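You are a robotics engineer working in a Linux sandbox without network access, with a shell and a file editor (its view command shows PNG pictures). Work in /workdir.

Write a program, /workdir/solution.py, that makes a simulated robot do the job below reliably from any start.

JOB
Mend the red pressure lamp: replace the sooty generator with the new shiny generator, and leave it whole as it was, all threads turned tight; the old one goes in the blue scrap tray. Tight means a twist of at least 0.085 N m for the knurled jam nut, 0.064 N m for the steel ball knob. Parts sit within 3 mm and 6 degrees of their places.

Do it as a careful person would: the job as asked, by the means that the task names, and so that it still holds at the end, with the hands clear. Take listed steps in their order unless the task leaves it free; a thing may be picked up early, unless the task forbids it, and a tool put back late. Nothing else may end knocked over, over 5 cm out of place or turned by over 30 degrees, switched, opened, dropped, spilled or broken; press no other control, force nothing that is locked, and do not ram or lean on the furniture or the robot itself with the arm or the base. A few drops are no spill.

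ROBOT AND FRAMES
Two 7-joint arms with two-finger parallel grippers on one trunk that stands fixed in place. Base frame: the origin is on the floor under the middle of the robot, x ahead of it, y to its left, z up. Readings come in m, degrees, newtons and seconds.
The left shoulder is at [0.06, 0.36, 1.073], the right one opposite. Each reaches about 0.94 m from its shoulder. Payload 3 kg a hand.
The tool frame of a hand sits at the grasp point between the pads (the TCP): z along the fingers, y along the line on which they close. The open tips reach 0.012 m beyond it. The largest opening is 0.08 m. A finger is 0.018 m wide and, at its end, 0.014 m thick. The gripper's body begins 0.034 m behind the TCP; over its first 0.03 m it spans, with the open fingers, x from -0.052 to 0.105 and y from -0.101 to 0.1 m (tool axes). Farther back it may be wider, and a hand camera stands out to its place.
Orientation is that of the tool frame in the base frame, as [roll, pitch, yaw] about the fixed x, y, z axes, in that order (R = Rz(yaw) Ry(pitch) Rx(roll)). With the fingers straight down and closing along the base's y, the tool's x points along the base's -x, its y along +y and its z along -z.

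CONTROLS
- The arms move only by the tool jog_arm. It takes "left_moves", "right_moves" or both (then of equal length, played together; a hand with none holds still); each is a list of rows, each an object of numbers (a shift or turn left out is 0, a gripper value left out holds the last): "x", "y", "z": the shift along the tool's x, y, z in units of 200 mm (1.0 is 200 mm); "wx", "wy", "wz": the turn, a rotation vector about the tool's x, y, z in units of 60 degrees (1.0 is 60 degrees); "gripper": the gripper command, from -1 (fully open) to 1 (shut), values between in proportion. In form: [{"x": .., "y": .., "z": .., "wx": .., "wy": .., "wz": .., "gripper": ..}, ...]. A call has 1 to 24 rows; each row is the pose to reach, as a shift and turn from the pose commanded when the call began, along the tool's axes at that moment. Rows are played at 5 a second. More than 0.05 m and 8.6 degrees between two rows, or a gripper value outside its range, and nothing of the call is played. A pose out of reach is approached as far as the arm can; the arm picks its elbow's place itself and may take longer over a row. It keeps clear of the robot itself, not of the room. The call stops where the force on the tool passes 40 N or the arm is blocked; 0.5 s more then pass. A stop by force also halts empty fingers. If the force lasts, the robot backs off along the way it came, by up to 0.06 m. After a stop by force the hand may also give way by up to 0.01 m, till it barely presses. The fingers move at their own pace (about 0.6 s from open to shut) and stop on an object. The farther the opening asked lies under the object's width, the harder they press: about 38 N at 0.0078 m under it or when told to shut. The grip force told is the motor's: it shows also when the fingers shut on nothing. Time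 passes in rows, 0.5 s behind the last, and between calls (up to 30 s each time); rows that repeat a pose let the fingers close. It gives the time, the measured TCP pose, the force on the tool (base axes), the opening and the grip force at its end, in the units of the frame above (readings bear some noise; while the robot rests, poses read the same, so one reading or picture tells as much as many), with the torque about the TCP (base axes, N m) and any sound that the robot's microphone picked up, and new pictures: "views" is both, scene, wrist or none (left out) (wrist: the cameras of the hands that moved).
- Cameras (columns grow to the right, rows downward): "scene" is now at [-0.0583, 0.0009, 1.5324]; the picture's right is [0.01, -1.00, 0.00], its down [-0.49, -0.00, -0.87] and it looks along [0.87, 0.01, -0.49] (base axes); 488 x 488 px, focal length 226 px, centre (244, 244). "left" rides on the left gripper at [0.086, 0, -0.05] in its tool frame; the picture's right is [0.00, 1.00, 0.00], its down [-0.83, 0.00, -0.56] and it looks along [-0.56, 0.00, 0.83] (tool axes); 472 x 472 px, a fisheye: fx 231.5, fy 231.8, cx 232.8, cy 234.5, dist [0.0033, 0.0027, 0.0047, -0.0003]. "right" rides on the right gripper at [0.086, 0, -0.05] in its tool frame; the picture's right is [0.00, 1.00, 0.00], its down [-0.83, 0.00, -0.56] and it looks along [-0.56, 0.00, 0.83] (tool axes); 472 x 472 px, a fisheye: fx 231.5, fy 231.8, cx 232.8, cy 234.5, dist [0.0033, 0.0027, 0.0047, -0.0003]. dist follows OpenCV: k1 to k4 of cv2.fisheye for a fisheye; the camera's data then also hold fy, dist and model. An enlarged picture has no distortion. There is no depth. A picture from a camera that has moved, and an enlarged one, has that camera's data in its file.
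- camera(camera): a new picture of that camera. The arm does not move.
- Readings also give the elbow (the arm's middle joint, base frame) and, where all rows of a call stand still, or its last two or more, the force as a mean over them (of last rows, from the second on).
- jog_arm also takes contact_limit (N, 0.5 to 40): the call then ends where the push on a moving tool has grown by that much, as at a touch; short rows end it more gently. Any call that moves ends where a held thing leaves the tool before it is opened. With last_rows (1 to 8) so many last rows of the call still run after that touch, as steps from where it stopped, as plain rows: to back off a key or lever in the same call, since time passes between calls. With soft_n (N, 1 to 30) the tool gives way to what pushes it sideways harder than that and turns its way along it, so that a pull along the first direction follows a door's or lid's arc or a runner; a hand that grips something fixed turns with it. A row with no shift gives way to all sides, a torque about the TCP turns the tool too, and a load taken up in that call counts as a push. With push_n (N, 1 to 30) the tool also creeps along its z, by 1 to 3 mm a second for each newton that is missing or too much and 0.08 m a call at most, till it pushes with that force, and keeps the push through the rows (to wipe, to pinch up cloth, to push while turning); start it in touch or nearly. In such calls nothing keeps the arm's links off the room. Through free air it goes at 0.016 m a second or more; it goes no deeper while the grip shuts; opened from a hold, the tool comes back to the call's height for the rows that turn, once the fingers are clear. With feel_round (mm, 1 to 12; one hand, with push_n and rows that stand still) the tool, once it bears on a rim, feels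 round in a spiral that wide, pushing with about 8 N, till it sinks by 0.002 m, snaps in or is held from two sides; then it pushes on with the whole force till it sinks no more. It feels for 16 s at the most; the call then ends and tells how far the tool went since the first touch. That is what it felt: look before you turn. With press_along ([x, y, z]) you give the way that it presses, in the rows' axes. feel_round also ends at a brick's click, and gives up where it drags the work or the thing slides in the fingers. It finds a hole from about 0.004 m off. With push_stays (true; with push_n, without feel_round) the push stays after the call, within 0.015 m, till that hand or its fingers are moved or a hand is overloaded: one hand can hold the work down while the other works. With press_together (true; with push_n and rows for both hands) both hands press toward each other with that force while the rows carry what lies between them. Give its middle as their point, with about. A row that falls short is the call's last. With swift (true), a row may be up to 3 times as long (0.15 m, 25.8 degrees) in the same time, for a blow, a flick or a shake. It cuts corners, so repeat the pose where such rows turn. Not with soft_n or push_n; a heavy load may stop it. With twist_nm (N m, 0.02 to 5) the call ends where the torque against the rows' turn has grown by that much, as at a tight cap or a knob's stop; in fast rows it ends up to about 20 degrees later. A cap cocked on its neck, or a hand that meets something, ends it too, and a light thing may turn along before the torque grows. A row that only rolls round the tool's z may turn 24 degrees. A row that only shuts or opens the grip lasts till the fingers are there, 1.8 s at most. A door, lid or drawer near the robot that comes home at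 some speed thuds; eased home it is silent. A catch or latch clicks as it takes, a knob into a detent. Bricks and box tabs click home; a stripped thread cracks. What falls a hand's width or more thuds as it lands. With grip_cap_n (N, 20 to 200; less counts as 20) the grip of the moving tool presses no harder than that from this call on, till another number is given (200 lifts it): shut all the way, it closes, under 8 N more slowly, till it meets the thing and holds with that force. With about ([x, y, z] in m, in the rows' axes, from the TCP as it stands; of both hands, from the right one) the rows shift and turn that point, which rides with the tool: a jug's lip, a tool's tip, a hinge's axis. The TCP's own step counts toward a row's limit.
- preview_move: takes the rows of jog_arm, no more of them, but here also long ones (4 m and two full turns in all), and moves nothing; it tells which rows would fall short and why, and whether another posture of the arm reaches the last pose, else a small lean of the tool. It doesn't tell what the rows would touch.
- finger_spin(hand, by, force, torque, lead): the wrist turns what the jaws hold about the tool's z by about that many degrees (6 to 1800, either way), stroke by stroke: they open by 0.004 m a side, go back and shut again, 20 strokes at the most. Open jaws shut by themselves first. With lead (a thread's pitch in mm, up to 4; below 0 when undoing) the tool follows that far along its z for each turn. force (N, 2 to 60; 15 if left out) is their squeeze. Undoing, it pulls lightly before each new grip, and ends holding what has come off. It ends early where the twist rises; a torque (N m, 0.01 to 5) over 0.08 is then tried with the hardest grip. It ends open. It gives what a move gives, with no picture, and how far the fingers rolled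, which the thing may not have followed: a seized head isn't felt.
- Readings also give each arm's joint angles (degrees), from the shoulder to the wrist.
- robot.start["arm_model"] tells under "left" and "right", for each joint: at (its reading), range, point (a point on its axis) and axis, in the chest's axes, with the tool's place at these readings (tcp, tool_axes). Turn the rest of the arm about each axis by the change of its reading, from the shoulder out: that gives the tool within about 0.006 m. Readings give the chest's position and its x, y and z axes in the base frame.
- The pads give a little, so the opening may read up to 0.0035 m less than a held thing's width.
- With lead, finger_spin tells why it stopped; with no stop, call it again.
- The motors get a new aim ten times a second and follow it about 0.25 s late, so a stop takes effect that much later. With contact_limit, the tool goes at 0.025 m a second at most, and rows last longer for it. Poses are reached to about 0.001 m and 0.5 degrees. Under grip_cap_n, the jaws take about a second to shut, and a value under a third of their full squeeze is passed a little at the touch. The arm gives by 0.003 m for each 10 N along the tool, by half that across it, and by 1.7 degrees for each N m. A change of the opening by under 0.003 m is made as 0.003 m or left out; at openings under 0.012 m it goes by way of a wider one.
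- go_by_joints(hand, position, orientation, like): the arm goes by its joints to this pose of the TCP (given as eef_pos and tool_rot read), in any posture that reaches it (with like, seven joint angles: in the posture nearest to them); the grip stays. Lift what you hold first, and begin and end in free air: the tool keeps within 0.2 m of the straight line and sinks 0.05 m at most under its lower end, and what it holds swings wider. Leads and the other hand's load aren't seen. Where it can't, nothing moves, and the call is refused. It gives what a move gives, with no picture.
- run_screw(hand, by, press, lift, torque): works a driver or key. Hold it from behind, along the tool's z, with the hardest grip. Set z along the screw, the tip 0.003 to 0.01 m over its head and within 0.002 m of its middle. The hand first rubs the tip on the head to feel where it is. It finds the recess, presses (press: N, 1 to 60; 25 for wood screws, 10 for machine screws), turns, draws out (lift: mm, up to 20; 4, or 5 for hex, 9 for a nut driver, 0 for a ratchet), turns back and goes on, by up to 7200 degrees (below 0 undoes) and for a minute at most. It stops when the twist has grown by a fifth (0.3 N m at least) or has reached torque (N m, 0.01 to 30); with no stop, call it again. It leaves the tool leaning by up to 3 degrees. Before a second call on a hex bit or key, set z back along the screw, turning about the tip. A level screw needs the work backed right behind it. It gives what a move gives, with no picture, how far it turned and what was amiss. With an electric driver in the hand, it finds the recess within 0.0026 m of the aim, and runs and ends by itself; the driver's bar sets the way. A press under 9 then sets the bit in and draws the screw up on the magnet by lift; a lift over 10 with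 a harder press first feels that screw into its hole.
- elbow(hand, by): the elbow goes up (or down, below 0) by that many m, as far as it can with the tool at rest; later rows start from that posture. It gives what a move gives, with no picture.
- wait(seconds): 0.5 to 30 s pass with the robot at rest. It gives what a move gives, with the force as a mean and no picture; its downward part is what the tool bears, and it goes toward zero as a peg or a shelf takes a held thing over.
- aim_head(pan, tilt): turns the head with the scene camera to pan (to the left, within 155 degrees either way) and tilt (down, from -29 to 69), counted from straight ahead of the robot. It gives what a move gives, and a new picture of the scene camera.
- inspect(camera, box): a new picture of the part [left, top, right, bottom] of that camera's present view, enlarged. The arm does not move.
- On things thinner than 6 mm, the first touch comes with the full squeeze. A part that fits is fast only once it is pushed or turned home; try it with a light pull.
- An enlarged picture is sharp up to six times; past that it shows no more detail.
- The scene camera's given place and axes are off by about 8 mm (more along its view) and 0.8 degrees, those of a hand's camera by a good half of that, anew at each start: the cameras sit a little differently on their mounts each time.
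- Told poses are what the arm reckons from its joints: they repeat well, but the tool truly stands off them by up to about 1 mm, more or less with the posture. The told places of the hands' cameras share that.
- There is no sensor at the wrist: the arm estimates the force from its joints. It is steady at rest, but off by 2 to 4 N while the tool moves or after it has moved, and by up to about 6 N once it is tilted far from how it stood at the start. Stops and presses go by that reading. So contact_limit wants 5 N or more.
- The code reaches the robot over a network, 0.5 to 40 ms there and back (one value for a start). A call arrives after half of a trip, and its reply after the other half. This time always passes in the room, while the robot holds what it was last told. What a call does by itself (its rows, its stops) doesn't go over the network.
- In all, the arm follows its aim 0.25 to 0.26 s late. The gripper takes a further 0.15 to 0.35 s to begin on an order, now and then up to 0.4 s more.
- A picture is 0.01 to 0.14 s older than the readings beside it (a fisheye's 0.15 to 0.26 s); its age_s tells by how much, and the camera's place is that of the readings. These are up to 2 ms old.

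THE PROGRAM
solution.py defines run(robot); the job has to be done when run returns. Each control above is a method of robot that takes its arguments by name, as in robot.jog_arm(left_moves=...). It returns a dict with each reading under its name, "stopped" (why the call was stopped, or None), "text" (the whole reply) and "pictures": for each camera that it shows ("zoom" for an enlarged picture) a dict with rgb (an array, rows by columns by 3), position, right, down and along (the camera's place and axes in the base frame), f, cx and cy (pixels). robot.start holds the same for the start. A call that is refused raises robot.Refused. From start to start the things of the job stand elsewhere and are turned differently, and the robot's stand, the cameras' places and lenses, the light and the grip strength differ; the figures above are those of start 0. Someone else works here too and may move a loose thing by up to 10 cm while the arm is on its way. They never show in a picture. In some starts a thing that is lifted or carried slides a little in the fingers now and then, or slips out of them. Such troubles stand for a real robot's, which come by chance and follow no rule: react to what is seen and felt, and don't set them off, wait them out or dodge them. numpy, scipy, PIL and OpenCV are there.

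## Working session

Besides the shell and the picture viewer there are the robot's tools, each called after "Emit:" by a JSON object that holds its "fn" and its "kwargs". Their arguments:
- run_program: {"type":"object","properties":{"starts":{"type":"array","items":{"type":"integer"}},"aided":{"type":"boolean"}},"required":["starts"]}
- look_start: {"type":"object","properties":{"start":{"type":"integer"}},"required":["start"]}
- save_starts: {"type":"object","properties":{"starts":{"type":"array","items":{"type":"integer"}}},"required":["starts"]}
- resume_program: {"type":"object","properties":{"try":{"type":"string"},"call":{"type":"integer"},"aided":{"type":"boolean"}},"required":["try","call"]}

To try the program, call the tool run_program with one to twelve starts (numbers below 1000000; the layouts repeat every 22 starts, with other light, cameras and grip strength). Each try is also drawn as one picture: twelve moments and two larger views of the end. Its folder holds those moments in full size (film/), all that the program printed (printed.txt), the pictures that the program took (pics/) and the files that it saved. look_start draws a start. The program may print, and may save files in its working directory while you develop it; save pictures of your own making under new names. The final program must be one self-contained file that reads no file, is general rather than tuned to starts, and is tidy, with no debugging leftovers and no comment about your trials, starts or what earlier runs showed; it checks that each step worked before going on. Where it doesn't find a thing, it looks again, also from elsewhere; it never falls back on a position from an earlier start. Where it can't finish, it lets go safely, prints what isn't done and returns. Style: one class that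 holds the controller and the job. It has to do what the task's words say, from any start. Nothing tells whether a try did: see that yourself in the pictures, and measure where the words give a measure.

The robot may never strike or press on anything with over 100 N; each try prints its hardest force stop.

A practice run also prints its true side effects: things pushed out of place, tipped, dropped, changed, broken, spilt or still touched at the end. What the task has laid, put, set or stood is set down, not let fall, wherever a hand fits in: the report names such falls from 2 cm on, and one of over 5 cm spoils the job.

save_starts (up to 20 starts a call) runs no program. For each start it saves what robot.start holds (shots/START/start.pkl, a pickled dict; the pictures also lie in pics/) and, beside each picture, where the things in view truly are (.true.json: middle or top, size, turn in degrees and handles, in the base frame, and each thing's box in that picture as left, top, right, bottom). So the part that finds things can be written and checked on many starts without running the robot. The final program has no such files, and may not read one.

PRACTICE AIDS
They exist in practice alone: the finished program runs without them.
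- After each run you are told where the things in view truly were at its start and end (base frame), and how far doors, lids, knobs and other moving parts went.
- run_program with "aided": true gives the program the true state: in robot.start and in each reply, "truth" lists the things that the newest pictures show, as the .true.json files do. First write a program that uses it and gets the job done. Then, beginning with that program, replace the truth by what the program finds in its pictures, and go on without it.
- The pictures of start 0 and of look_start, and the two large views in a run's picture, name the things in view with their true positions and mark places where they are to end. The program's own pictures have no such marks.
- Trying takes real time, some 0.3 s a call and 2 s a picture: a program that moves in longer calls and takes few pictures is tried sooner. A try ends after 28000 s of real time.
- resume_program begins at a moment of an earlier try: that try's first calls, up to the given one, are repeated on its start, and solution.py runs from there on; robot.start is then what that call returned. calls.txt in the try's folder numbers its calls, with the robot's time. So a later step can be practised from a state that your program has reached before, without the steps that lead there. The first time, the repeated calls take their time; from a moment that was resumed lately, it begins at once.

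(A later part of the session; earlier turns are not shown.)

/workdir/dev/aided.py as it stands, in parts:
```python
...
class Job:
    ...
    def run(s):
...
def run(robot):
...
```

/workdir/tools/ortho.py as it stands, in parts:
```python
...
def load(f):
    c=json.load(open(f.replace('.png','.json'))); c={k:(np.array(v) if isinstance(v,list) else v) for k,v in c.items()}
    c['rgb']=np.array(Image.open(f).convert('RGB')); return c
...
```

```bash
cd /workdir; cat > tools/slides.py <<'E'
import pickle,sys,glob,numpy as np
from scipy.spatial.transform import Rotation
for d in sorted(glob.glob('runs/039_*')):
    L=pickle.load(open(d+'/log.pkl','rb'))
    print(d,len(L))
    last=None
    for e in L:
        if e['tag'].startswith('held'):
            name=e['tag'][5:]
            t=[t for t in e['truth'] if t['name']==name]
            if not t: print('   none',name); continue
            t=t[0]; h=e['cam']
            p=np.array(e['now'][h+'_eef_pos']); R=Rotation.from_euler('xyz',e['now'][h+'_tool_rot'],degrees=True).as_matrix()
            v=(np.array(t['centre'])-p)*1000
            if name!=last: print('\n   %-18s'%name,end='')
            last=name
            print(' [%5.1f %5.1f %6.1f t%d]'%(*v,t['tilt']),end='')
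    print()
E
python tools/slides.py | awk 'NF' | cut -c1-150
```

```text
runs/039_start0 87
   steel ball knob    [  0.3  -0.5   -3.2 t1] [  0.3  -0.2   -2.7 t0]
   red enamel hood    [ -0.5   0.1  -17.4 t0] [ -0.1  -0.4  -17.4 t0]
   dusty glass globe  [ 25.3 -40.3  -47.9 t1] [ 25.6 -39.9  -47.3 t1]
   tarnished burner   [-13.0  -0.1  -51.7 t0] [-12.9  -0.1  -50.8 t0] [-12.3  -0.4  -51.3 t0]
   preheater cup      [  0.6  -0.3  -14.1 t0] [  0.5  -0.4  -14.2 t0]
   knurled jam nut    [  0.1   0.3   -9.6 t0] [ -0.1  -0.1  -10.1 t0]
   sooty generator    [ -0.9   0.5  -14.2 t0] [  0.7 -12.5   -3.3 t78] [  0.2 -13.3   -3.3 t78]
   shiny generator    [  0.3  -0.1  -19.2 t0] [  0.5  -0.4  -19.1 t0]
   knurled jam nut    [ -0.2  -0.5   -8.5 t1] [  0.3   0.1   -8.2 t1]
   preheater cup      [  0.7  -0.3  -12.6 t0] [  0.7  -0.2  -12.9 t1]
   tarnished burner   [-12.1   0.9  -52.0 t0] [-12.6   0.8  -52.5 t0]
   dusty glass globe  [ 28.9 -36.6  -48.4 t0] [ 29.3 -37.3  -48.3 t0]
   red enamel hood    [ -0.5   0.0  -17.4 t0] [  0.3   0.7  -17.5 t0]
   steel ball knob    [  0.4  -0.3   -3.4 t0] [  0.4   0.5   -3.2 t0]
runs/039_start1 85
   steel ball knob    [  0.3   0.4   -4.9 t1] [ -0.1   0.6   -5.3 t0]
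   red enamel hood    [  0.3  -0.8  -17.5 t0] [  0.2  -0.4  -16.9 t0]
   dusty glass globe  [ 24.7 -40.2  -47.4 t1] [ 25.0 -40.0  -47.8 t1]
   tarnished burner   [-12.7  -0.3  -51.8 t0] [-13.0  -0.6  -51.5 t0] [-12.7   0.1  -51.8 t0]
   preheater cup      [ -0.6   0.0  -13.4 t1] [  0.0  -0.5  -13.3 t0]
   knurled jam nut    [ -0.7  -0.1   -9.9 t0] [ -0.4   0.4   -9.5 t0]
   sooty generator    [  0.3   1.4  -14.8 t0] [  1.1 -12.8   -5.8 t74] [  1.1 -12.6   -5.6 t74]
   shiny generator    [  0.6  -0.3  -20.0 t1] [  0.0   0.1  -20.9 t1]
   knurled jam nut    [ -0.1   1.3  -23.5 t4] [ -0.4   1.9  -23.3 t4]
   preheater cup      [ -0.1   0.3  -13.2 t1] [  0.5   0.3  -13.3 t0]
   tarnished burner   [-12.9  -4.0  -51.6 t0] [-13.4  -2.4  -52.3 t0]
   dusty glass globe  [ 38.5 -27.4  -49.0 t0] [ 38.6 -26.9  -48.6 t0]
   red enamel hood    [  0.0  -0.2  -18.3 t0] [  0.1  -0.1  -17.9 t0]
runs/039_start10 86
   steel ball knob    [  0.7   1.3   -3.2 t1] [ -0.4   0.5   -3.7 t1]
   red enamel hood    [ -0.6   1.3  -17.8 t0] [ -0.5   1.3  -18.3 t0]
   dusty glass globe  [ 24.3 -38.9  -48.6 t1] [ 24.7 -38.4  -49.1 t1]
   tarnished burner   [-12.7   0.8  -52.2 t0] [-12.3   0.9  -52.6 t0] [-13.1   0.9  -51.9 t0]
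   preheater cup      [  0.3   1.2  -13.2 t0] [  0.7   1.0  -13.1 t1]
   knurled jam nut    [ -0.7   0.8   -9.5 t1] [ -1.0   1.4   -8.7 t1]
   sooty generator    [  1.4   1.2  -13.9 t0] [  0.4 -13.6   -3.8 t82] [ -0.1 -13.7   -3.8 t82]
   shiny generator    [ -0.7  -0.5  -19.6 t0] [ -0.3  -0.8  -19.0 t0]
   knurled jam nut    [  0.1   0.7   -9.4 t0] [  0.6   1.3   -9.1 t0]
   preheater cup      [  0.6   1.1  -13.2 t0] [  0.4   0.7  -13.9 t0]
   tarnished burner   [-12.6   2.6  -52.6 t1] [-12.8   3.5  -53.1 t0]
   dusty glass globe  [ 26.0 -38.5  -48.1 t0] [ 25.8 -37.9  -48.6 t0]
   red enamel hood    [  1.6  -0.9  -18.2 t0] [  1.4  -0.2  -18.3 t0]
runs/039_start11 87
   steel ball knob    [  0.7  -0.2   -2.6 t0] [  0.0   0.1   -2.0 t1]
   red enamel hood    [ -0.5   0.1  -16.9 t0] [ -0.1   0.2  -17.1 t0]
   dusty glass globe  [ 25.0 -40.3  -47.6 t0] [ 25.3 -40.3  -47.5 t1]
   tarnished burner   [-12.7  -0.4  -52.5 t1] [-12.9  -0.5  -52.0 t0] [-12.8  -0.6  -52.4 t1]
   preheater cup      [  0.0  -0.8  -13.2 t0] [ -0.3  -0.7  -13.3 t1]
   knurled jam nut    [ -0.3  -0.3  -10.2 t0] [  0.3  -0.5   -9.4 t0]
   sooty generator    [  0.8   0.7  -14.9 t0] [-14.6  -1.5   -2.6 t82] [-14.3  -1.6   -2.9 t82]
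   shiny generator    [ -0.2  -0.3  -19.6 t0] [  0.6   0.3  -19.2 t1]
   knurled jam nut    [  0.0   0.3   -7.9 t0] [  0.1   0.4   -8.3 t0]
   preheater cup      [  0.1  -0.6  -14.1 t0] [ -0.4  -0.3  -14.1 t0]
   tarnished burner   [-12.6  -0.2  -51.3 t0] [-12.6   0.2  -51.5 t0]
   dusty glass globe  [ 30.4 -36.3  -46.5 t0] [ 30.1 -36.6  -47.1 t1]
   red enamel hood    [ -0.1  -0.4  -17.5 t0] [ -0.4  -0.2  -16.8 t0]
   steel ball knob    [ -0.1  -0.6   -4.0 t0] [ -0.2  -0.6   -2.9 t0]
runs/039_start12 87
   steel ball knob    [  0.3   0.3   -2.6 t1] [ -0.4   1.2   -3.3 t0]
   red enamel hood    [  0.5   0.0  -20.1 t1] [  0.5   0.3  -19.6 t0]
   dusty glass globe  [ 24.6 -39.2  -48.3 t1] [ 24.7 -38.7  -48.2 t1]
   tarnished burner   [-13.2   1.2  -51.0 t0] [-14.2   0.1  -51.2 t0] [-13.4   1.4  -51.0 t0]
   preheater cup      [  0.9   0.9  -13.9 t1] [  0.9   0.4  -14.2 t1]
   knurled jam nut    [ -0.5   0.5   -9.3 t0] [ -0.6   0.0   -8.9 t0]
   sooty generator    [ -0.2   0.6  -14.8 t1] [  5.3 -13.1   -2.9 t81] [  5.4 -12.9   -3.3 t82]
   shiny generator    [  0.2   0.3  -20.3 t0] [  0.5   0.9  -19.7 t0]
   knurled jam nut    [  0.3   0.9   -9.3 t1] [  0.1   0.4   -8.9 t1]
   preheater cup      [ -0.4   0.7  -12.6 t1] [  0.7   0.5  -12.9 t1]
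   tarnished burner   [-12.8   1.8  -52.0 t0] [-12.3   1.5  -52.4 t0]
   dusty glass globe  [ 30.3 -36.2  -48.0 t0] [ 29.9 -35.9  -47.7 t0]
   red enamel hood    [  1.4   0.1  -18.1 t0] [  0.9   0.1  -17.9 t1]
   steel ball knob    [  0.4   0.9   -3.5 t0] [ -0.2   1.2   -3.4 t0]
runs/039_start14 87
   steel ball knob    [  0.5  -0.9   -5.0 t1] [ -0.7   0.0   -4.7 t1]
   red enamel hood    [  0.1  -0.1  -16.8 t0] [ -0.5   0.5  -16.8 t0]
   dusty glass globe  [ 25.9 -39.5  -47.8 t0] [ 24.9 -39.6  -47.5 t0]
   tarnished burner   [-12.8   0.1  -53.1 t0] [-12.8   0.5  -52.6 t0] [-12.8  -0.3  -53.0 t1]
   preheater cup      [  0.4  -0.2  -13.7 t0] [  0.1  -0.1  -13.4 t0]
   knurled jam nut    [  1.0  -0.3   -9.0 t0] [  0.9  -0.1   -9.2 t1]
   sooty generator    [  0.7   0.1  -14.9 t1] [ -0.5 -13.5   -3.6 t83] [ -0.8 -14.5   -3.7 t83]
   shiny generator    [  0.3   0.8  -20.1 t0] [  0.0  -0.1  -20.5 t0]
   knurled jam nut    [  0.3   0.8   -8.4 t1] [  0.3   0.9   -8.3 t1]
   preheater cup      [ -0.2  -0.5  -13.7 t0] [ -0.4   0.3  -13.8 t0]
   tarnished burner   [-12.3   0.2  -51.6 t0] [-12.4   0.1  -52.0 t1]
   dusty glass globe  [ 31.4 -35.2  -48.7 t1] [ 31.3 -35.3  -48.8 t0]
   red enamel hood    [ -0.2   0.0  -17.2 t0] [ -0.8   0.1  -16.8 t0]
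   steel ball knob    [ -0.4  -0.2   -3.6 t1] [ -0.7   0.2   -3.7 t0]
runs/039_start3 87
   steel ball knob    [ -0.2  -0.3   -3.5 t1] [ -0.3  -0.8   -3.5 t1]
   red enamel hood    [  0.5  -0.2  -17.4 t0] [ -0.2   0.3  -17.3 t0]
   dusty glass globe  [ 25.2 -39.7  -47.9 t0] [ 25.3 -40.1  -47.8 t1]
   tarnished burner   [-13.3   0.0  -52.3 t0] [-13.1  -0.6  -52.0 t0] [-13.7  -0.4  -51.5 t0]
   preheater cup      [ -0.3  -0.3  -12.7 t0] [ -0.4   0.1  -13.2 t0]
   knurled jam nut    [ -0.2  -0.1   -9.0 t0] [ -0.1  -0.3   -8.9 t0]
   sooty generator    [ -0.5   0.0  -14.9 t0] [ -0.2 -14.6   -1.6 t82] [ -0.5 -15.0   -1.6 t82]
   shiny generator    [ -0.1   0.5  -20.1 t0] [ -0.1  -0.5  -19.5 t0]
   knurled jam nut    [  0.2  -0.7   -9.4 t0] [ -0.4  -0.7   -9.3 t0]
   preheater cup      [ -0.1  -0.7  -13.1 t0] [  0.7  -0.1  -13.2 t0]
   tarnished burner   [-12.1   0.9  -52.9 t0] [-13.0   1.1  -52.3 t1]
   dusty glass globe  [ 28.1 -37.8  -48.5 t0] [ 27.9 -38.2  -48.0 t0]
   red enamel hood    [ -0.8   0.2  -17.3 t0] [ -0.3  -0.3  -16.5 t0]
   steel ball knob    [  0.0   0.2   -4.0 t0] [  0.0  -0.2   -4.2 t0]
runs/039_start4 87
   steel ball knob    [  0.0  -0.3   -3.9 t1] [ -0.4  -0.9   -4.3 t1]
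   red enamel hood    [ -0.2   0.4  -18.2 t1] [  0.4   0.4  -18.5 t0]
   dusty glass globe  [ 25.7 -39.2  -47.7 t0] [ 24.2 -39.5  -47.7 t1]
   tarnished burner   [-14.0   0.1  -51.6 t0] [-14.1  -0.2  -52.0 t0] [-14.0   0.4  -52.2 t0]
   preheater cup      [ -0.8  -0.4  -12.7 t0] [ -0.5  -0.1  -13.0 t0]
   knurled jam nut    [  0.3   0.2   -9.6 t0] [ -0.4  -0.5  -10.0 t1]
   sooty generator    [  0.5  -0.1  -14.8 t0] [  0.0 -14.7   -2.8 t82] [  0.7 -14.6   -2.5 t82]
   shiny generator    [  0.8   0.4  -19.8 t0] [  0.1   0.2  -20.2 t0]
   knurled jam nut    [ -0.3  -0.5   -8.2 t0] [ -0.3  -0.6   -8.2 t0]
   preheater cup      [  0.8  -0.6  -13.1 t0] [  0.9   0.4  -12.5 t0]
   tarnished burner   [-13.1   0.1  -52.2 t0] [-13.0   0.4  -52.4 t0]
   dusty glass globe  [ 29.6 -36.3  -47.0 t1] [ 29.7 -36.2  -47.6 t0]
   red enamel hood    [  0.7  -0.2  -17.4 t1] [  0.7  -0.3  -17.3 t0]
   steel ball knob    [  0.5   0.3   -2.6 t0] [  0.4   0.5   -3.4 t0]
runs/039_start5 87
   steel ball knob    [  0.3   0.1   -3.0 t1] [  0.0   0.2   -3.1 t1]
   red enamel hood    [ -0.7  -0.1  -18.0 t0] [  0.1   0.2  -17.3 t0]
   dusty glass globe  [ 26.1 -39.3  -48.7 t0] [ 25.3 -39.4  -53.3 t0]
   tarnished burner   [-12.8  -0.1  -51.7 t0] [-13.2   0.5  -52.2 t0] [-13.1   0.2  -51.5 t0]
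   preheater cup      [ -1.2   0.2  -14.0 t0] [ -0.6  -0.1  -13.9 t0]
   knurled jam nut    [ -0.9   0.2   -9.1 t1] [ -0.9   0.6   -8.8 t1]
   sooty generator    [  1.3  -1.5  -19.4 t0] [-10.9  11.2   -4.2 t82] [-11.5  11.2   -4.1 t81]
   shiny generator    [ -0.3   0.2  -33.3 t1] [ -0.4  -0.2  -33.1 t0]
   knurled jam nut    [  0.3   0.1   -8.6 t0] [  0.6   0.6   -8.7 t0]
   preheater cup      [ -0.7  -0.1  -13.4 t1] [ -0.3  -0.2  -12.7 t0]
   tarnished burner   [-13.1   1.3  -52.2 t0] [-13.1   1.9  -51.7 t0]
   dusty glass globe  [ 27.5 -38.3  -48.6 t0] [ 27.5 -37.6  -48.2 t0]
   red enamel hood    [  0.7   0.0  -17.2 t0] [  0.2   0.2  -17.2 t0]
   steel ball knob    [  0.5  -0.3   -3.0 t0] [  0.6   0.0   -3.1 t0]
runs/039_start6 60
   steel ball knob    [ -0.3   0.2   -3.3 t1] [ -0.2   0.2   -3.6 t1]
   red enamel hood    [  0.2   0.2  -16.8 t0] [ -0.1   0.2  -17.3 t0]
   dusty glass globe  [ 25.1 -40.3  -47.4 t1] [ 24.4 -39.9  -47.0 t1]
   tarnished burner   [-13.9  -0.4  -52.6 t0] [-13.3  -0.4  -52.5 t0] [-13.3  -0.1  -52.7 t0]
   preheater cup      [ -0.4  -0.3  -13.6 t0] [  0.0  -0.1  -13.9 t0]
   knurled jam nut    [ -0.2  -0.4   -8.6 t0] [ -0.2  -0.5   -8.7 t0]
   sooty generator    [ -0.2  -0.1  -14.4 t0] [ -1.5 -14.2   -1.8 t82] [ -0.9 -14.4   -1.6 t82]
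   shiny generator    [  0.2   0.1  -20.2 t0] [ -0.1   0.0  -19.9 t0]
runs/039_start8 87
   steel ball knob    [  0.3   0.3   -2.5 t1] [  0.1  -0.3   -2.2 t1]
   red enamel hood    [ -0.2   0.5  -18.0 t0] [ -0.2   1.1  -17.8 t1]
   dusty glass globe  [ 25.8 -39.0  -47.9 t1] [ 25.0 -38.6  -48.0 t1]
   tarnished burner   [-13.6   1.1  -52.1 t0] [-12.6   0.9  -52.1 t0] [-13.4   0.9  -51.5 t0]
   preheater cup      [ -0.4   1.3  -12.8 t0] [ -1.0   1.5  -13.0 t0]
   knurled jam nut    [ -0.7   0.9   -9.0 t1] [  0.1   1.2   -8.5 t1]
   sooty generator    [ -0.2   0.3  -15.0 t0] [-13.1   6.7   -3.0 t83] [-12.8   6.5   -3.2 t82]
   shiny generator    [  0.1  -0.3  -19.6 t0] [  0.1   0.1  -19.1 t0]
   knurled jam nut    [  0.9   0.4   -8.3 t0] [  0.8   0.9   -8.2 t0]
   preheater cup      [  0.1   0.6  -13.5 t0] [  1.1   0.9  -13.3 t0]
   tarnished burner   [-13.0   3.9  -51.3 t0] [-12.7   4.2  -51.6 t0]
   dusty glass globe  [ 23.1 -39.7  -48.5 t1] [ 23.2 -40.4  -47.7 t0]
   red enamel hood    [  0.9  -0.3  -16.9 t0] [  1.3   0.0  -17.5 t0]
   steel ball knob    [  1.5   0.7   -3.9 t1] [  1.5   0.5   -3.4 t1]
runs/039_start9 87
   steel ball knob    [ -0.3  -1.2   -3.9 t0] [  0.1  -1.1   -4.1 t1]
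   red enamel hood    [ -0.1  -0.1  -18.2 t0] [  0.2   0.1  -18.2 t0]
   dusty glass globe  [ 25.1 -39.9  -47.9 t0] [ 25.5 -40.0  -47.9 t0]
   tarnished burner   [-12.6  -0.2  -52.0 t0] [-12.7  -0.3  -51.5 t0] [-12.9  -0.6  -52.3 t0]
   preheater cup      [  0.1  -0.6  -13.2 t0] [ -0.1   0.0  -12.7 t0]
   knurled jam nut    [  1.0   0.0   -9.0 t0] [  0.4  -0.2   -9.4 t0]
   sooty generator    [ -0.7   1.4  -14.6 t0] [ -0.2 -12.9   -2.9 t78] [ -0.6 -12.9   -3.2 t78]
   shiny generator    [  0.4  -0.3  -19.3 t0] [  0.4   0.0  -19.6 t0]
   knurled jam nut    [ -0.3  -0.3   -8.6 t0] [ -0.3   0.0   -8.3 t0]
   preheater cup      [  0.8   0.3  -13.6 t0] [  0.5   0.0  -12.7 t0]
   tarnished burner   [-13.2  -0.1  -52.7 t0] [-12.8  -0.4  -52.3 t0]
   dusty glass globe  [ 32.9 -33.8  -47.9 t0] [ 33.3 -32.9  -48.1 t1]
   red enamel hood    [ -0.1  -0.1  -18.0 t0] [  0.4   0.4  -17.8 t0]
   steel ball knob    [  0.5  -0.4   -3.5 t0] [  0.2   0.1   -3.5 t0]
```

```bash
cd /workdir; tail -25 runs/039_start1/printed.txt | cut -c1-220; echo; tail -22 runs/039_start10/printed.txt | cut -c1-220; cat runs/039_start0/pics/002_zoom.json; ls runs/039_start0/pics | head -30
```

```text
left_eef_pos: [0.7409, 0.3393, 0.9197]
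left_tool_rot: [180.0, -0.1, 89.8]
left_ft_force: [-0.2, 1.0, 0.2]
left_moment: [0.0, -0.08, 0.02]
left_opening: 0.0398
left_gripper_force: 0.0
left_joint angles: [51.2, 57.5, -67.0, 91.6, 55.7, 69.8, -117.5]
left_elbow: [0.297, 0.186, 1.215]
right_eef_pos: [0.4998, -0.3, 1.1508]
right_tool_rot: [-179.7, 29.9, -139.8]
right_ft_force: [1.1, -2.0, 0.7]
right_moment: [0.21, 0.31, -0.15]
right_opening: 0.0199
right_gripper_force: 0.0
right_joint angles: [44.4, -42.4, -37.5, 147.9, -14.5, 41.6, -22.5]
right_elbow: [-0.0219, -0.511, 1.351]
left joints allow a turn about the tool's z of: [110.0, -240.0]
the left forearm leant on something, up to 17 N
chest position: [0.0003, -0.0, 1.073]
chest axes: [[1.0, 0.0, 0.0], [0.0, 1.0, 0.0], [0.0, 0.0, 1.0]]
stops so far: 1
stopped in row 7 (left hand): the arm was blocked; the commanded pose is now the measured one
TROUBLE stopped: stopped in row 7 (left hand): the arm was blocked; the commanded pose is now the measured one
558 end t 989.1 [0.7409, 0.3393, 0.9197] F [-0.2, 1.0, 0.2] op 0.0398 0.0 q [51, 58, -67, 92, 56, 70, -118]
558 end t 989.1 [0.4998, -0.3, 1.1508] F [1.1, -2.0, 0.7] op 0.0199 0.0 q [44, -42, -38, 148, -14, 42, -22]

right_moment: [0.24, -0.02, 0.13]
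right_opening: 0.02
right_gripper_force: 0.1
right_joint angles: [40.5, -40.2, -34.2, 147.9, -8.8, 40.9, -26.9]
right_elbow: [-0.025, -0.4941, 1.358]
left joints allow a turn about the tool's z of: [160.0, -240.0]
the left forearm leant on something, up to 43 N
chest position: [0.0007, -0.0, 1.0731]
chest axes: [[1.0, 0.0, -0.0006], [0.0, 1.0, 0.0001], [0.0006, -0.0001, 1.0]]
head pan, tilt: [-2.8, 38.4]
hardest press of base, trunk or arm so far: 42 N
stops so far: 1
stopped in row 1 (left hand): the arm was blocked (forearm on something outside); the commanded pose is now the measured one
TROUBLE stopped: stopped in row 1 (left hand): the arm was blocked (forearm on something outside); the commanded pose is now the measured one
567 end t 1019.4 [0.694, 0.2922, 0.86] F [-0.7, 0.2, 0.0] op 0.0396 0.0 q [24, 32, -19, 108, 15, 41, -93]
567 end t 1019.4 [0.5013, -0.3002, 1.1495] F [2.2, -0.3, -1.6] op 0.02 0.1 q [40, -40, -34, 148, -9, 41, -27]
   CHANGED 568 shiny generator [0.677, 0.163, 0.989] -> [0.682, 0.159, 0.989] -99.0 -98.0 0
   CHANGED 568 preheater cup [0.677, 0.163, 0.984] -> [0.682, 0.159, 0.984] -100.0 -99.0 0
   CHANGED 568 dusty glass globe [0.704, 0.159, 0.995] -> [0.709, 0.155, 0.995] -91.0 -91.0 0
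   CHANGED 568 red enamel hood [0.703, 0.158, 1.064] -> [0.709, 0.155, 1.064] -98.0 -94.0 0
   CHANGED 568 tarnished burner [0.69, 0.161, 1.024] -> [0.695, 0.157, 1.024] -98.0 -98.0 0
   CHANGED 569 knurled jam nut [0.677, 0.163, 0.963] -> [0.682, 0.159, 0.963] 96.0 96.0 0
000_left.json
000_left.png
000_right.json
000_right.png
000_scene.json
000_scene.png
004_left.json
004_left.png
008_zoom.json
008_zoom.png
009_left.json
009_left.png
012_zoom.json
012_zoom.png
013_left.json
013_left.png
017_zoom.json
017_zoom.png
018_left.json
018_left.png
021_zoom.json
021_zoom.png
023_left.json
023_left.png
026_zoom.json
026_zoom.png
027_left.json
027_left.png
031_zoom.json
031_zoom.pngcat: runs/039_start0/pics/002_zoom.json: No such file or directory
```

```bash
cd /workdir; cat > dev/data.py <<'E'
import pickle,glob,json,os,numpy as np,cv2
from scipy.spatial.transform import Rotation
def load(d):
    L=pickle.load(open(d+'/log.pkl','rb'))
    files=sorted(f for f in glob.glob(d+'/pics/*.png') if not os.path.basename(f).startswith('000'))
    files.sort(key=lambda f:int(os.path.basename(f).split('_')[0]))
    assert len(files)==len(L),(d,len(files),len(L))
    for e,f in zip(L,files):
        e['file']=f
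        e['meta']=json.load(open(f[:-4]+'.json'))
        h=e['cam']
        if h!='scene':
            e['p']=np.array(e['now'][h+'_eef_pos']); e['R']=Rotation.from_euler('xyz',e['now'][h+'_tool_rot'],degrees=True).as_matrix()
    return L
def rgb(e): return cv2.imread(e['file'])[:,:,::-1].copy()
def pic(e):
    m=dict(e['meta']); m['rgb']=rgb(e); return m
RUNS=sorted(glob.glob('/workdir/runs/039_*'),key=lambda d:int(d.split('start')[1]))
E
cd dev; python -c "
import data
L=data.load(data.RUNS[0])
for i,e in enumerate(L): print(i,os.path.basename(e['file']) if 0 else e['file'].split('/')[-1],e['tag'],end=' | ')
print(); print(L[1]['meta']); print(L[2]['meta']); print(data.rgb(L[1]).shape)
for d in data.RUNS: data.load(d)
print(L[1]['truth'])
"; cat ../tools/mont.py
```

```text
0 004_left.png overview | 1 008_zoom.png calib | 2 009_left.png calibfull | 3 012_zoom.png calib | 4 013_left.png calibfull | 5 017_zoom.png calib | 6 018_left.png calibfull | 7 021_zoom.png calib | 8 023_left.png calibfull | 9 026_zoom.png calib | 10 027_left.png calibfull | 11 031_zoom.png calib | 12 032_left.png calibfull | 13 035_zoom.png calib | 14 036_left.png calibfull | 15 038_zoom.png fingers | 16 042_zoom.png fingers | 17 050_zoom.png take steel ball knob | 18 064_zoom.png held steel ball knob | 19 069_zoom.png held steel ball knob | 20 077_zoom.png take red enamel hood | 21 087_zoom.png held red enamel hood | 22 091_zoom.png held red enamel hood | 23 099_zoom.png lamp | 24 103_zoom.png take dusty glass globe | 25 112_zoom.png held dusty glass globe | 26 117_zoom.png held dusty glass globe | 27 123_zoom.png block | 28 129_zoom.png lamp | 29 133_zoom.png take tarnished burner | 30 149_zoom.png held tarnished burner | 31 153_zoom.png held tarnished burner | 32 158_zoom.png held tarnished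 burner | 33 165_zoom.png lamp | 34 169_zoom.png take preheater cup | 35 178_zoom.png held preheater cup | 36 182_zoom.png held preheater cup | 37 190_zoom.png lamp | 38 195_zoom.png take knurled jam nut | 39 295_zoom.png lamp | 40 303_zoom.png held knurled jam nut | 41 307_zoom.png held knurled jam nut | 42 315_zoom.png lamp | 43 321_zoom.png old | 44 326_zoom.png held sooty generator | 45 329_right.png  | 46 331_right.png  | 47 333_zoom.png held sooty generator | 48 337_zoom.png held sooty generator | 49 340_right.png  | 50 345_left.png  | 51 349_zoom.png take shiny generator | 52 358_zoom.png lamp | 53 360_zoom.png held shiny generator | 54 364_zoom.png held shiny generator | 55 372_left.png  | 56 376_zoom.png take knurled jam nut | 57 384_zoom.png lamp | 58 386_zoom.png held knurled jam nut | 59 390_zoom.png held knurled jam nut | 60 485_zoom.png lamp | 61 489_zoom.png lamp | 62 494_zoom.png take preheater cup | 63 502_zoom.png held preheater cup | 64 506_zoom.png held preheater cup | 65 512_left.png  | 66 516_zoom.png take tarnished burner | 67 525_zoom.png lamp | 68 527_zoom.png held tarnished burner | 69 531_zoom.png held tarnished burner | 70 540_zoom.png lamp | 71 543_left.png  | 72 547_zoom.png take dusty glass globe | 73 555_zoom.png lamp | 74 557_zoom.png held dusty glass globe | 75 561_zoom.png held dusty glass globe | 76 568_left.png  | 77 572_zoom.png take red enamel hood | 78 581_zoom.png lamp | 79 584_zoom.png held red enamel hood | 80 588_zoom.png held red enamel hood | 81 594_left.png  | 82 598_zoom.png take steel ball knob | 83 606_zoom.png lamp | 84 608_zoom.png held steel ball knob | 85 612_zoom.png held steel ball knob | 86 621_zoom.png end | 
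{'position': [0.7262, 0.0791, 1.1977], 'right': [-0.9404, 0.3402, -0.0034], 'down': [0.2805, 0.7811, 0.5578], 'along': [0.1925, 0.5236, -0.8299], 'f': 347.3, 'cx': 236.5, 'cy': 240.4, 'age_s': 0.2}
{'position': [0.7262, 0.0791, 1.1977], 'right': [-0.9404, 0.3402, -0.0034], 'down': [0.2805, 0.7811, 0.5578], 'along': [0.1925, 0.5236, -0.8299], 'f': 231.5, 'cx': 232.8, 'cy': 234.5, 'fy': 231.8, 'dist': [0.0033, 0.0027, 0.0047, -0.0003], 'model': 'fisheye', 'age_s': 0.187}
(472, 472, 3)
[{'name': 'shiny generator', 'centre': [0.695, 0.025, 0.877], 'size': [0.01, 0.01, 0.082], 'yaw': -90.0, 'tilt': 0, 'foot_top_z': [0.836, 0.918]}, {'name': 'preheater cup', 'centre': [0.728, 0.16, 0.984], 'size': [0.026, 0.025, 0.013], 'yaw': -90.0, 'tilt': 0, 'foot_top_z': [0.978, 0.991]}, {'name': 'dusty glass globe', 'centre': [0.755, 0.16, 0.995], 'size': [0.098, 0.098, 0.1], 'yaw': -90.0, 'tilt': 0, 'foot_top_z': [0.945, 1.045]}, {'name': 'red enamel hood', 'centre': [0.755, 0.16, 1.064], 'size': [0.131, 0.131, 0.053], 'yaw': -90.0, 'tilt': 0, 'foot_top_z': [1.038, 1.091]}, {'name': 'knurled jam nut', 'centre': [0.728, 0.16, 0.963], 'size': [0.021, 0.021, 0.03], 'yaw': -90.0, 'tilt': 0, 'foot_top_z': [0.948, 0.978]}, {'name': 'tarnished burner', 'centre': [0.742, 0.16, 1.024], 'size': [0.075, 0.046, 0.158], 'yaw': -90.0, 'tilt': 0, 'foot_top_z': [0.945, 1.103]}, {'name': 'steel ball knob', 'centre': [0.755, 0.16, 1.103], 'size': [0.025, 0.025, 0.023], 'yaw': -90.0, 'tilt': 0, 'foot_top_z': [1.092, 1.115]}, {'name': 'scrap', 'top': [0.81, -0.045, 0.836], 'size': [0.119, 0.084], 'yaw': -90.0}, {'name': 'red lamp fount', 'centre': [0.754, 0.16, 0.896], 'size': [0.14, 0.141, 0.124], 'yaw': -90.0, 'tilt': 0, 'foot_top_z': [0.834, 0.958]}, {'name': 'filler cap', 'centre': [0.963, 0.197, 0.968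], 'size': [0.022, 0.022, 0.018], 'yaw': -90.0, 'tilt': 0, 'foot_top_z': [0.959, 0.977]}, {'name': 'looped generator tube', 'centre': [1.03, 0.196, 1.069], 'size': [0.011, 0.03, 0.1], 'yaw': -90.0, 'tilt': 0, 'foot_top_z': [1.019, 1.119]}, {'name': 'lantern mantle', 'centre': [1.051, 0.181, 1.088], 'size': [0.026, 0.02, 0.037], 'yaw': -90.0, 'tilt': 180, 'foot_top_z': [1.069, 1.107]}, {'name': 'lantern mantle', 'centre': [1.051, 0.224, 1.089], 'size': [0.033, 0.026, 0.036], 'yaw': -90.0, 'tilt': 180, 'foot_top_z': [1.071, 1.107]}, {'name': 'repair board', 'centre': [0.755, 0.16, 0.833], 'size': [0.56, 0.22, 0.026], 'yaw': -90.0, 'tilt': 0, 'foot_top_z': [0.82, 0.846]}, {'name': 'fuel valve wheel', 'centre': [1.054, 0.124, 0.989], 'handles': [[1.054, 0.121, 0.989]], 'moves': 'turns', 'axis': [0.05, -1.0, 0.0], 'pivot': [1.054, 0.126, 0.989], 'now': 0.0, 'shut_open': [0.0, 180.0]}, {'name': 'lantern bail', 'centre': [1.07, 0.158, 1.003], 'handles': [[1.086, 0.131, 0.918]], 'moves': 'turns', 'axis': [-0.89, -0.46, 0.0], 'pivot': [1.05, 0.2, 1.122], 'now': -0.0, 'shut_open': [0.0, 160.0]}]
import sys
from PIL import Image
out=sys.argv[1]; cols=int(sys.argv[2]); fs=sys.argv[3:]
S=488
if fs[0].isdigit(): S=int(fs[0]); fs=fs[1:]
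rows=(len(fs)+cols-1)//cols
W=Image.new('RGB',(S*cols,S*rows))
for i,f in enumerate(fs):
    im=Image.open(f).convert("RGB"); im=im.rotate(180) if __import__("os").environ.get("ROT") else im; s=S/max(im.size); im=im.resize((int(im.size[0]*s),int(im.size[1]*s)),Image.LANCZOS)
    W.paste(im,(S*(i%cols),S*(i//cols)))
W.save(out)
```

```bash
cd /workdir; cat > tools/sel.py <<'E'
import sys,subprocess
sys.path.insert(0,'/workdir/dev')
import data
# sel.py out cols size start:idx,idx ...
out,cols,size=sys.argv[1:4]; fs=[]
for a in sys.argv[4:]:
    st,idx=a.split(':')
    for s in (st.split(',') if st!='all' else [d.split('start')[1] for d in data.RUNS]):
        L=data.load('/workdir/runs/039_start'+s)
        fs+=[L[int(i)]['file'] for i in idx.split(',') if int(i)<len(L)]
subprocess.run(['python','/workdir/tools/mont.py',out,cols,size]+fs)
E
python tools/sel.py pics/m1.png 4 472 0:0,1,3,5,7,9,11,13,15,16,17,18
```

```text
(no output)
```

View /workdir/pics/m1.png

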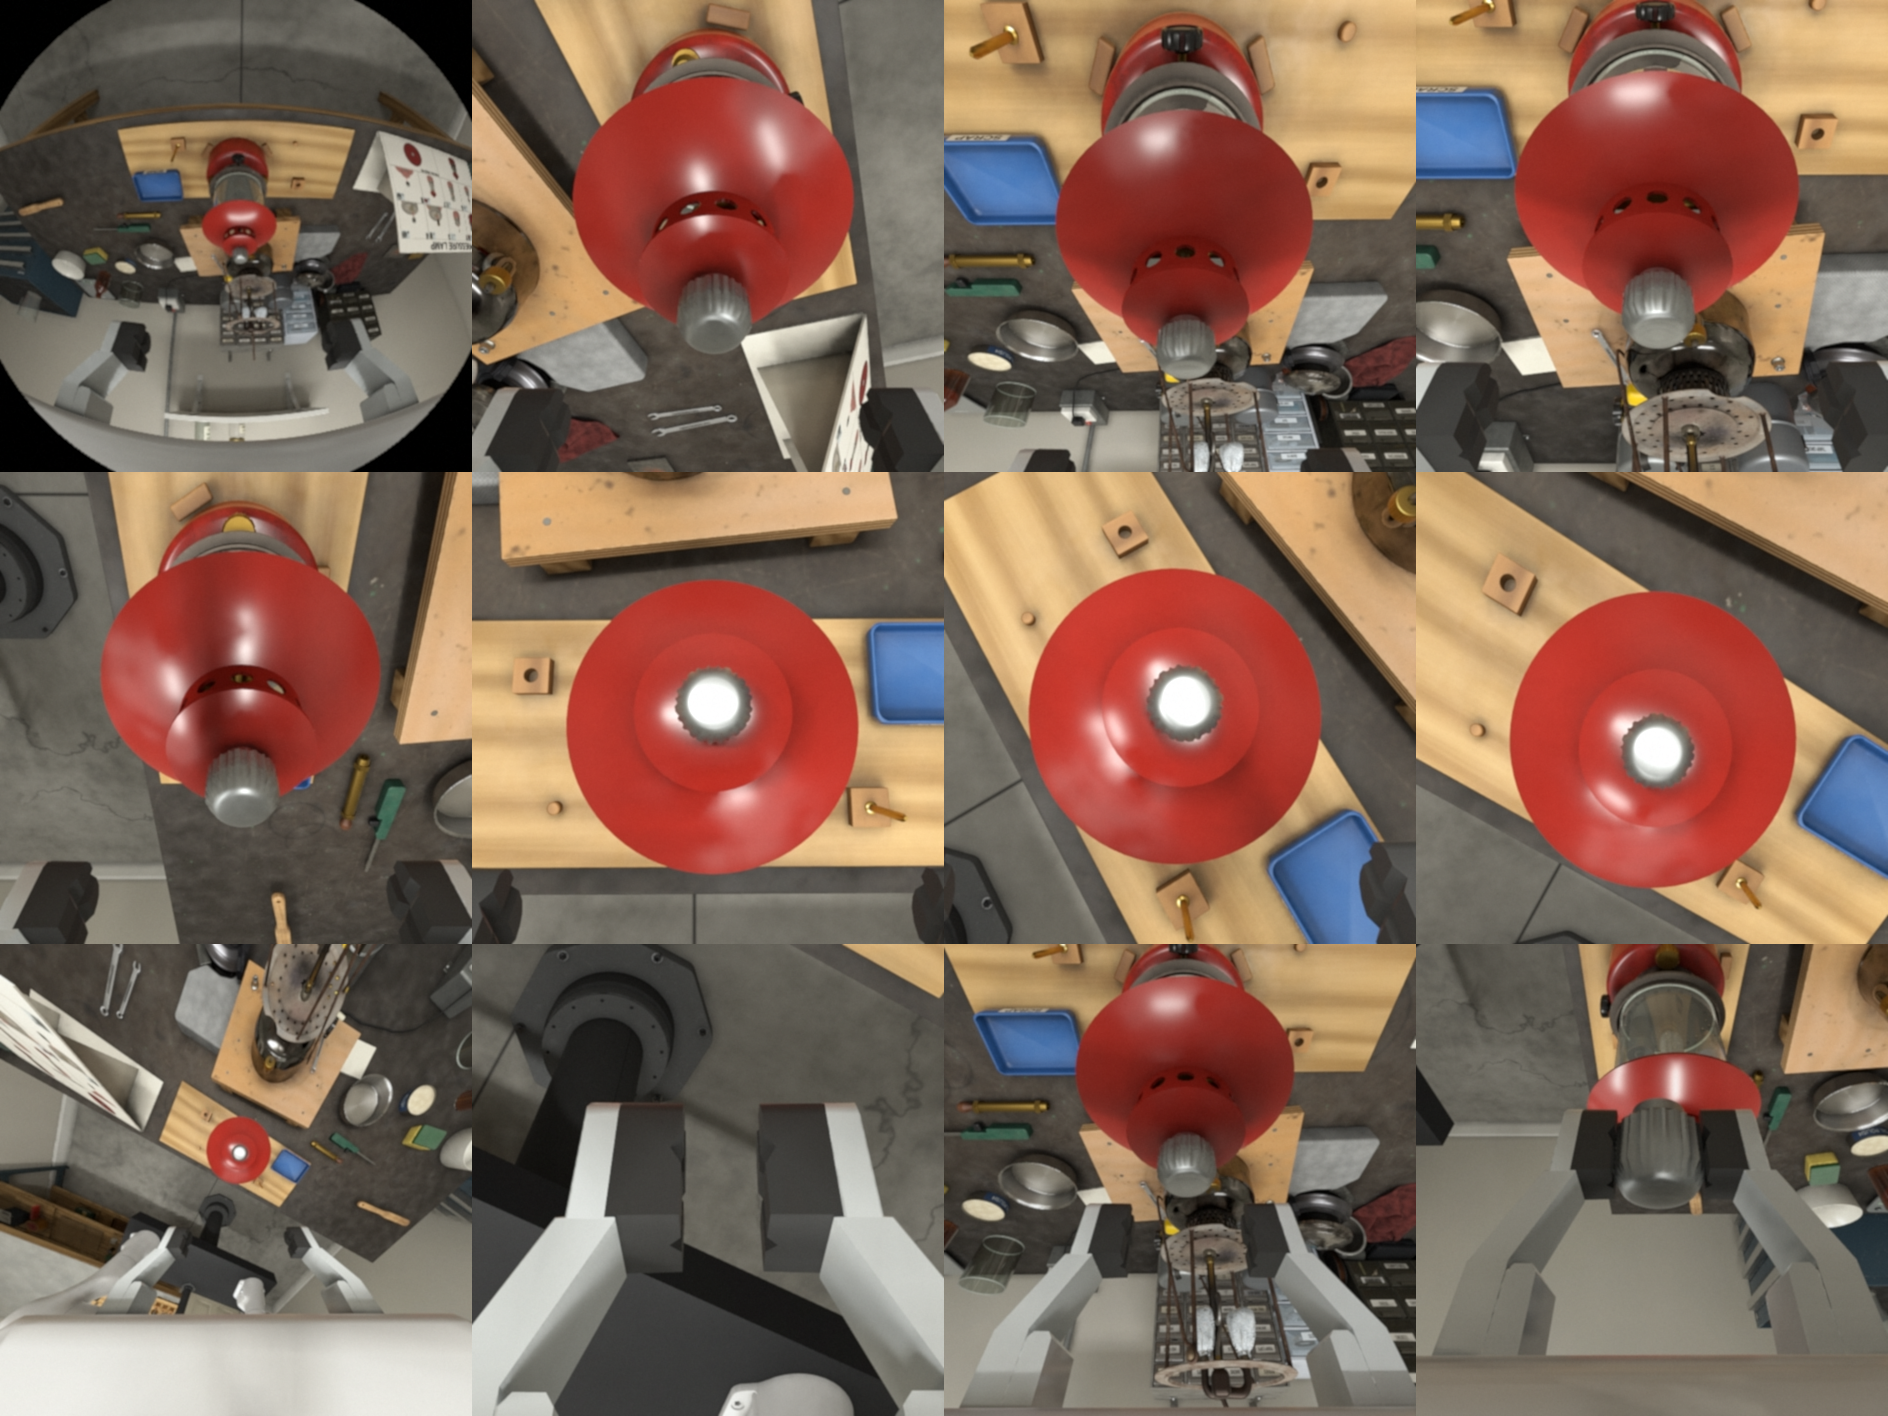

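```bash
cd /workdir; python tools/sel.py pics/m1.png 4 472 0:19,20,21,22,23,24,25,26,27,28,29,30;  python tools/sel.py pics/m2.png 4 472 0:31,32,33,34,35,36,37,38,39,40,41,42
```

```text
(no output)
```

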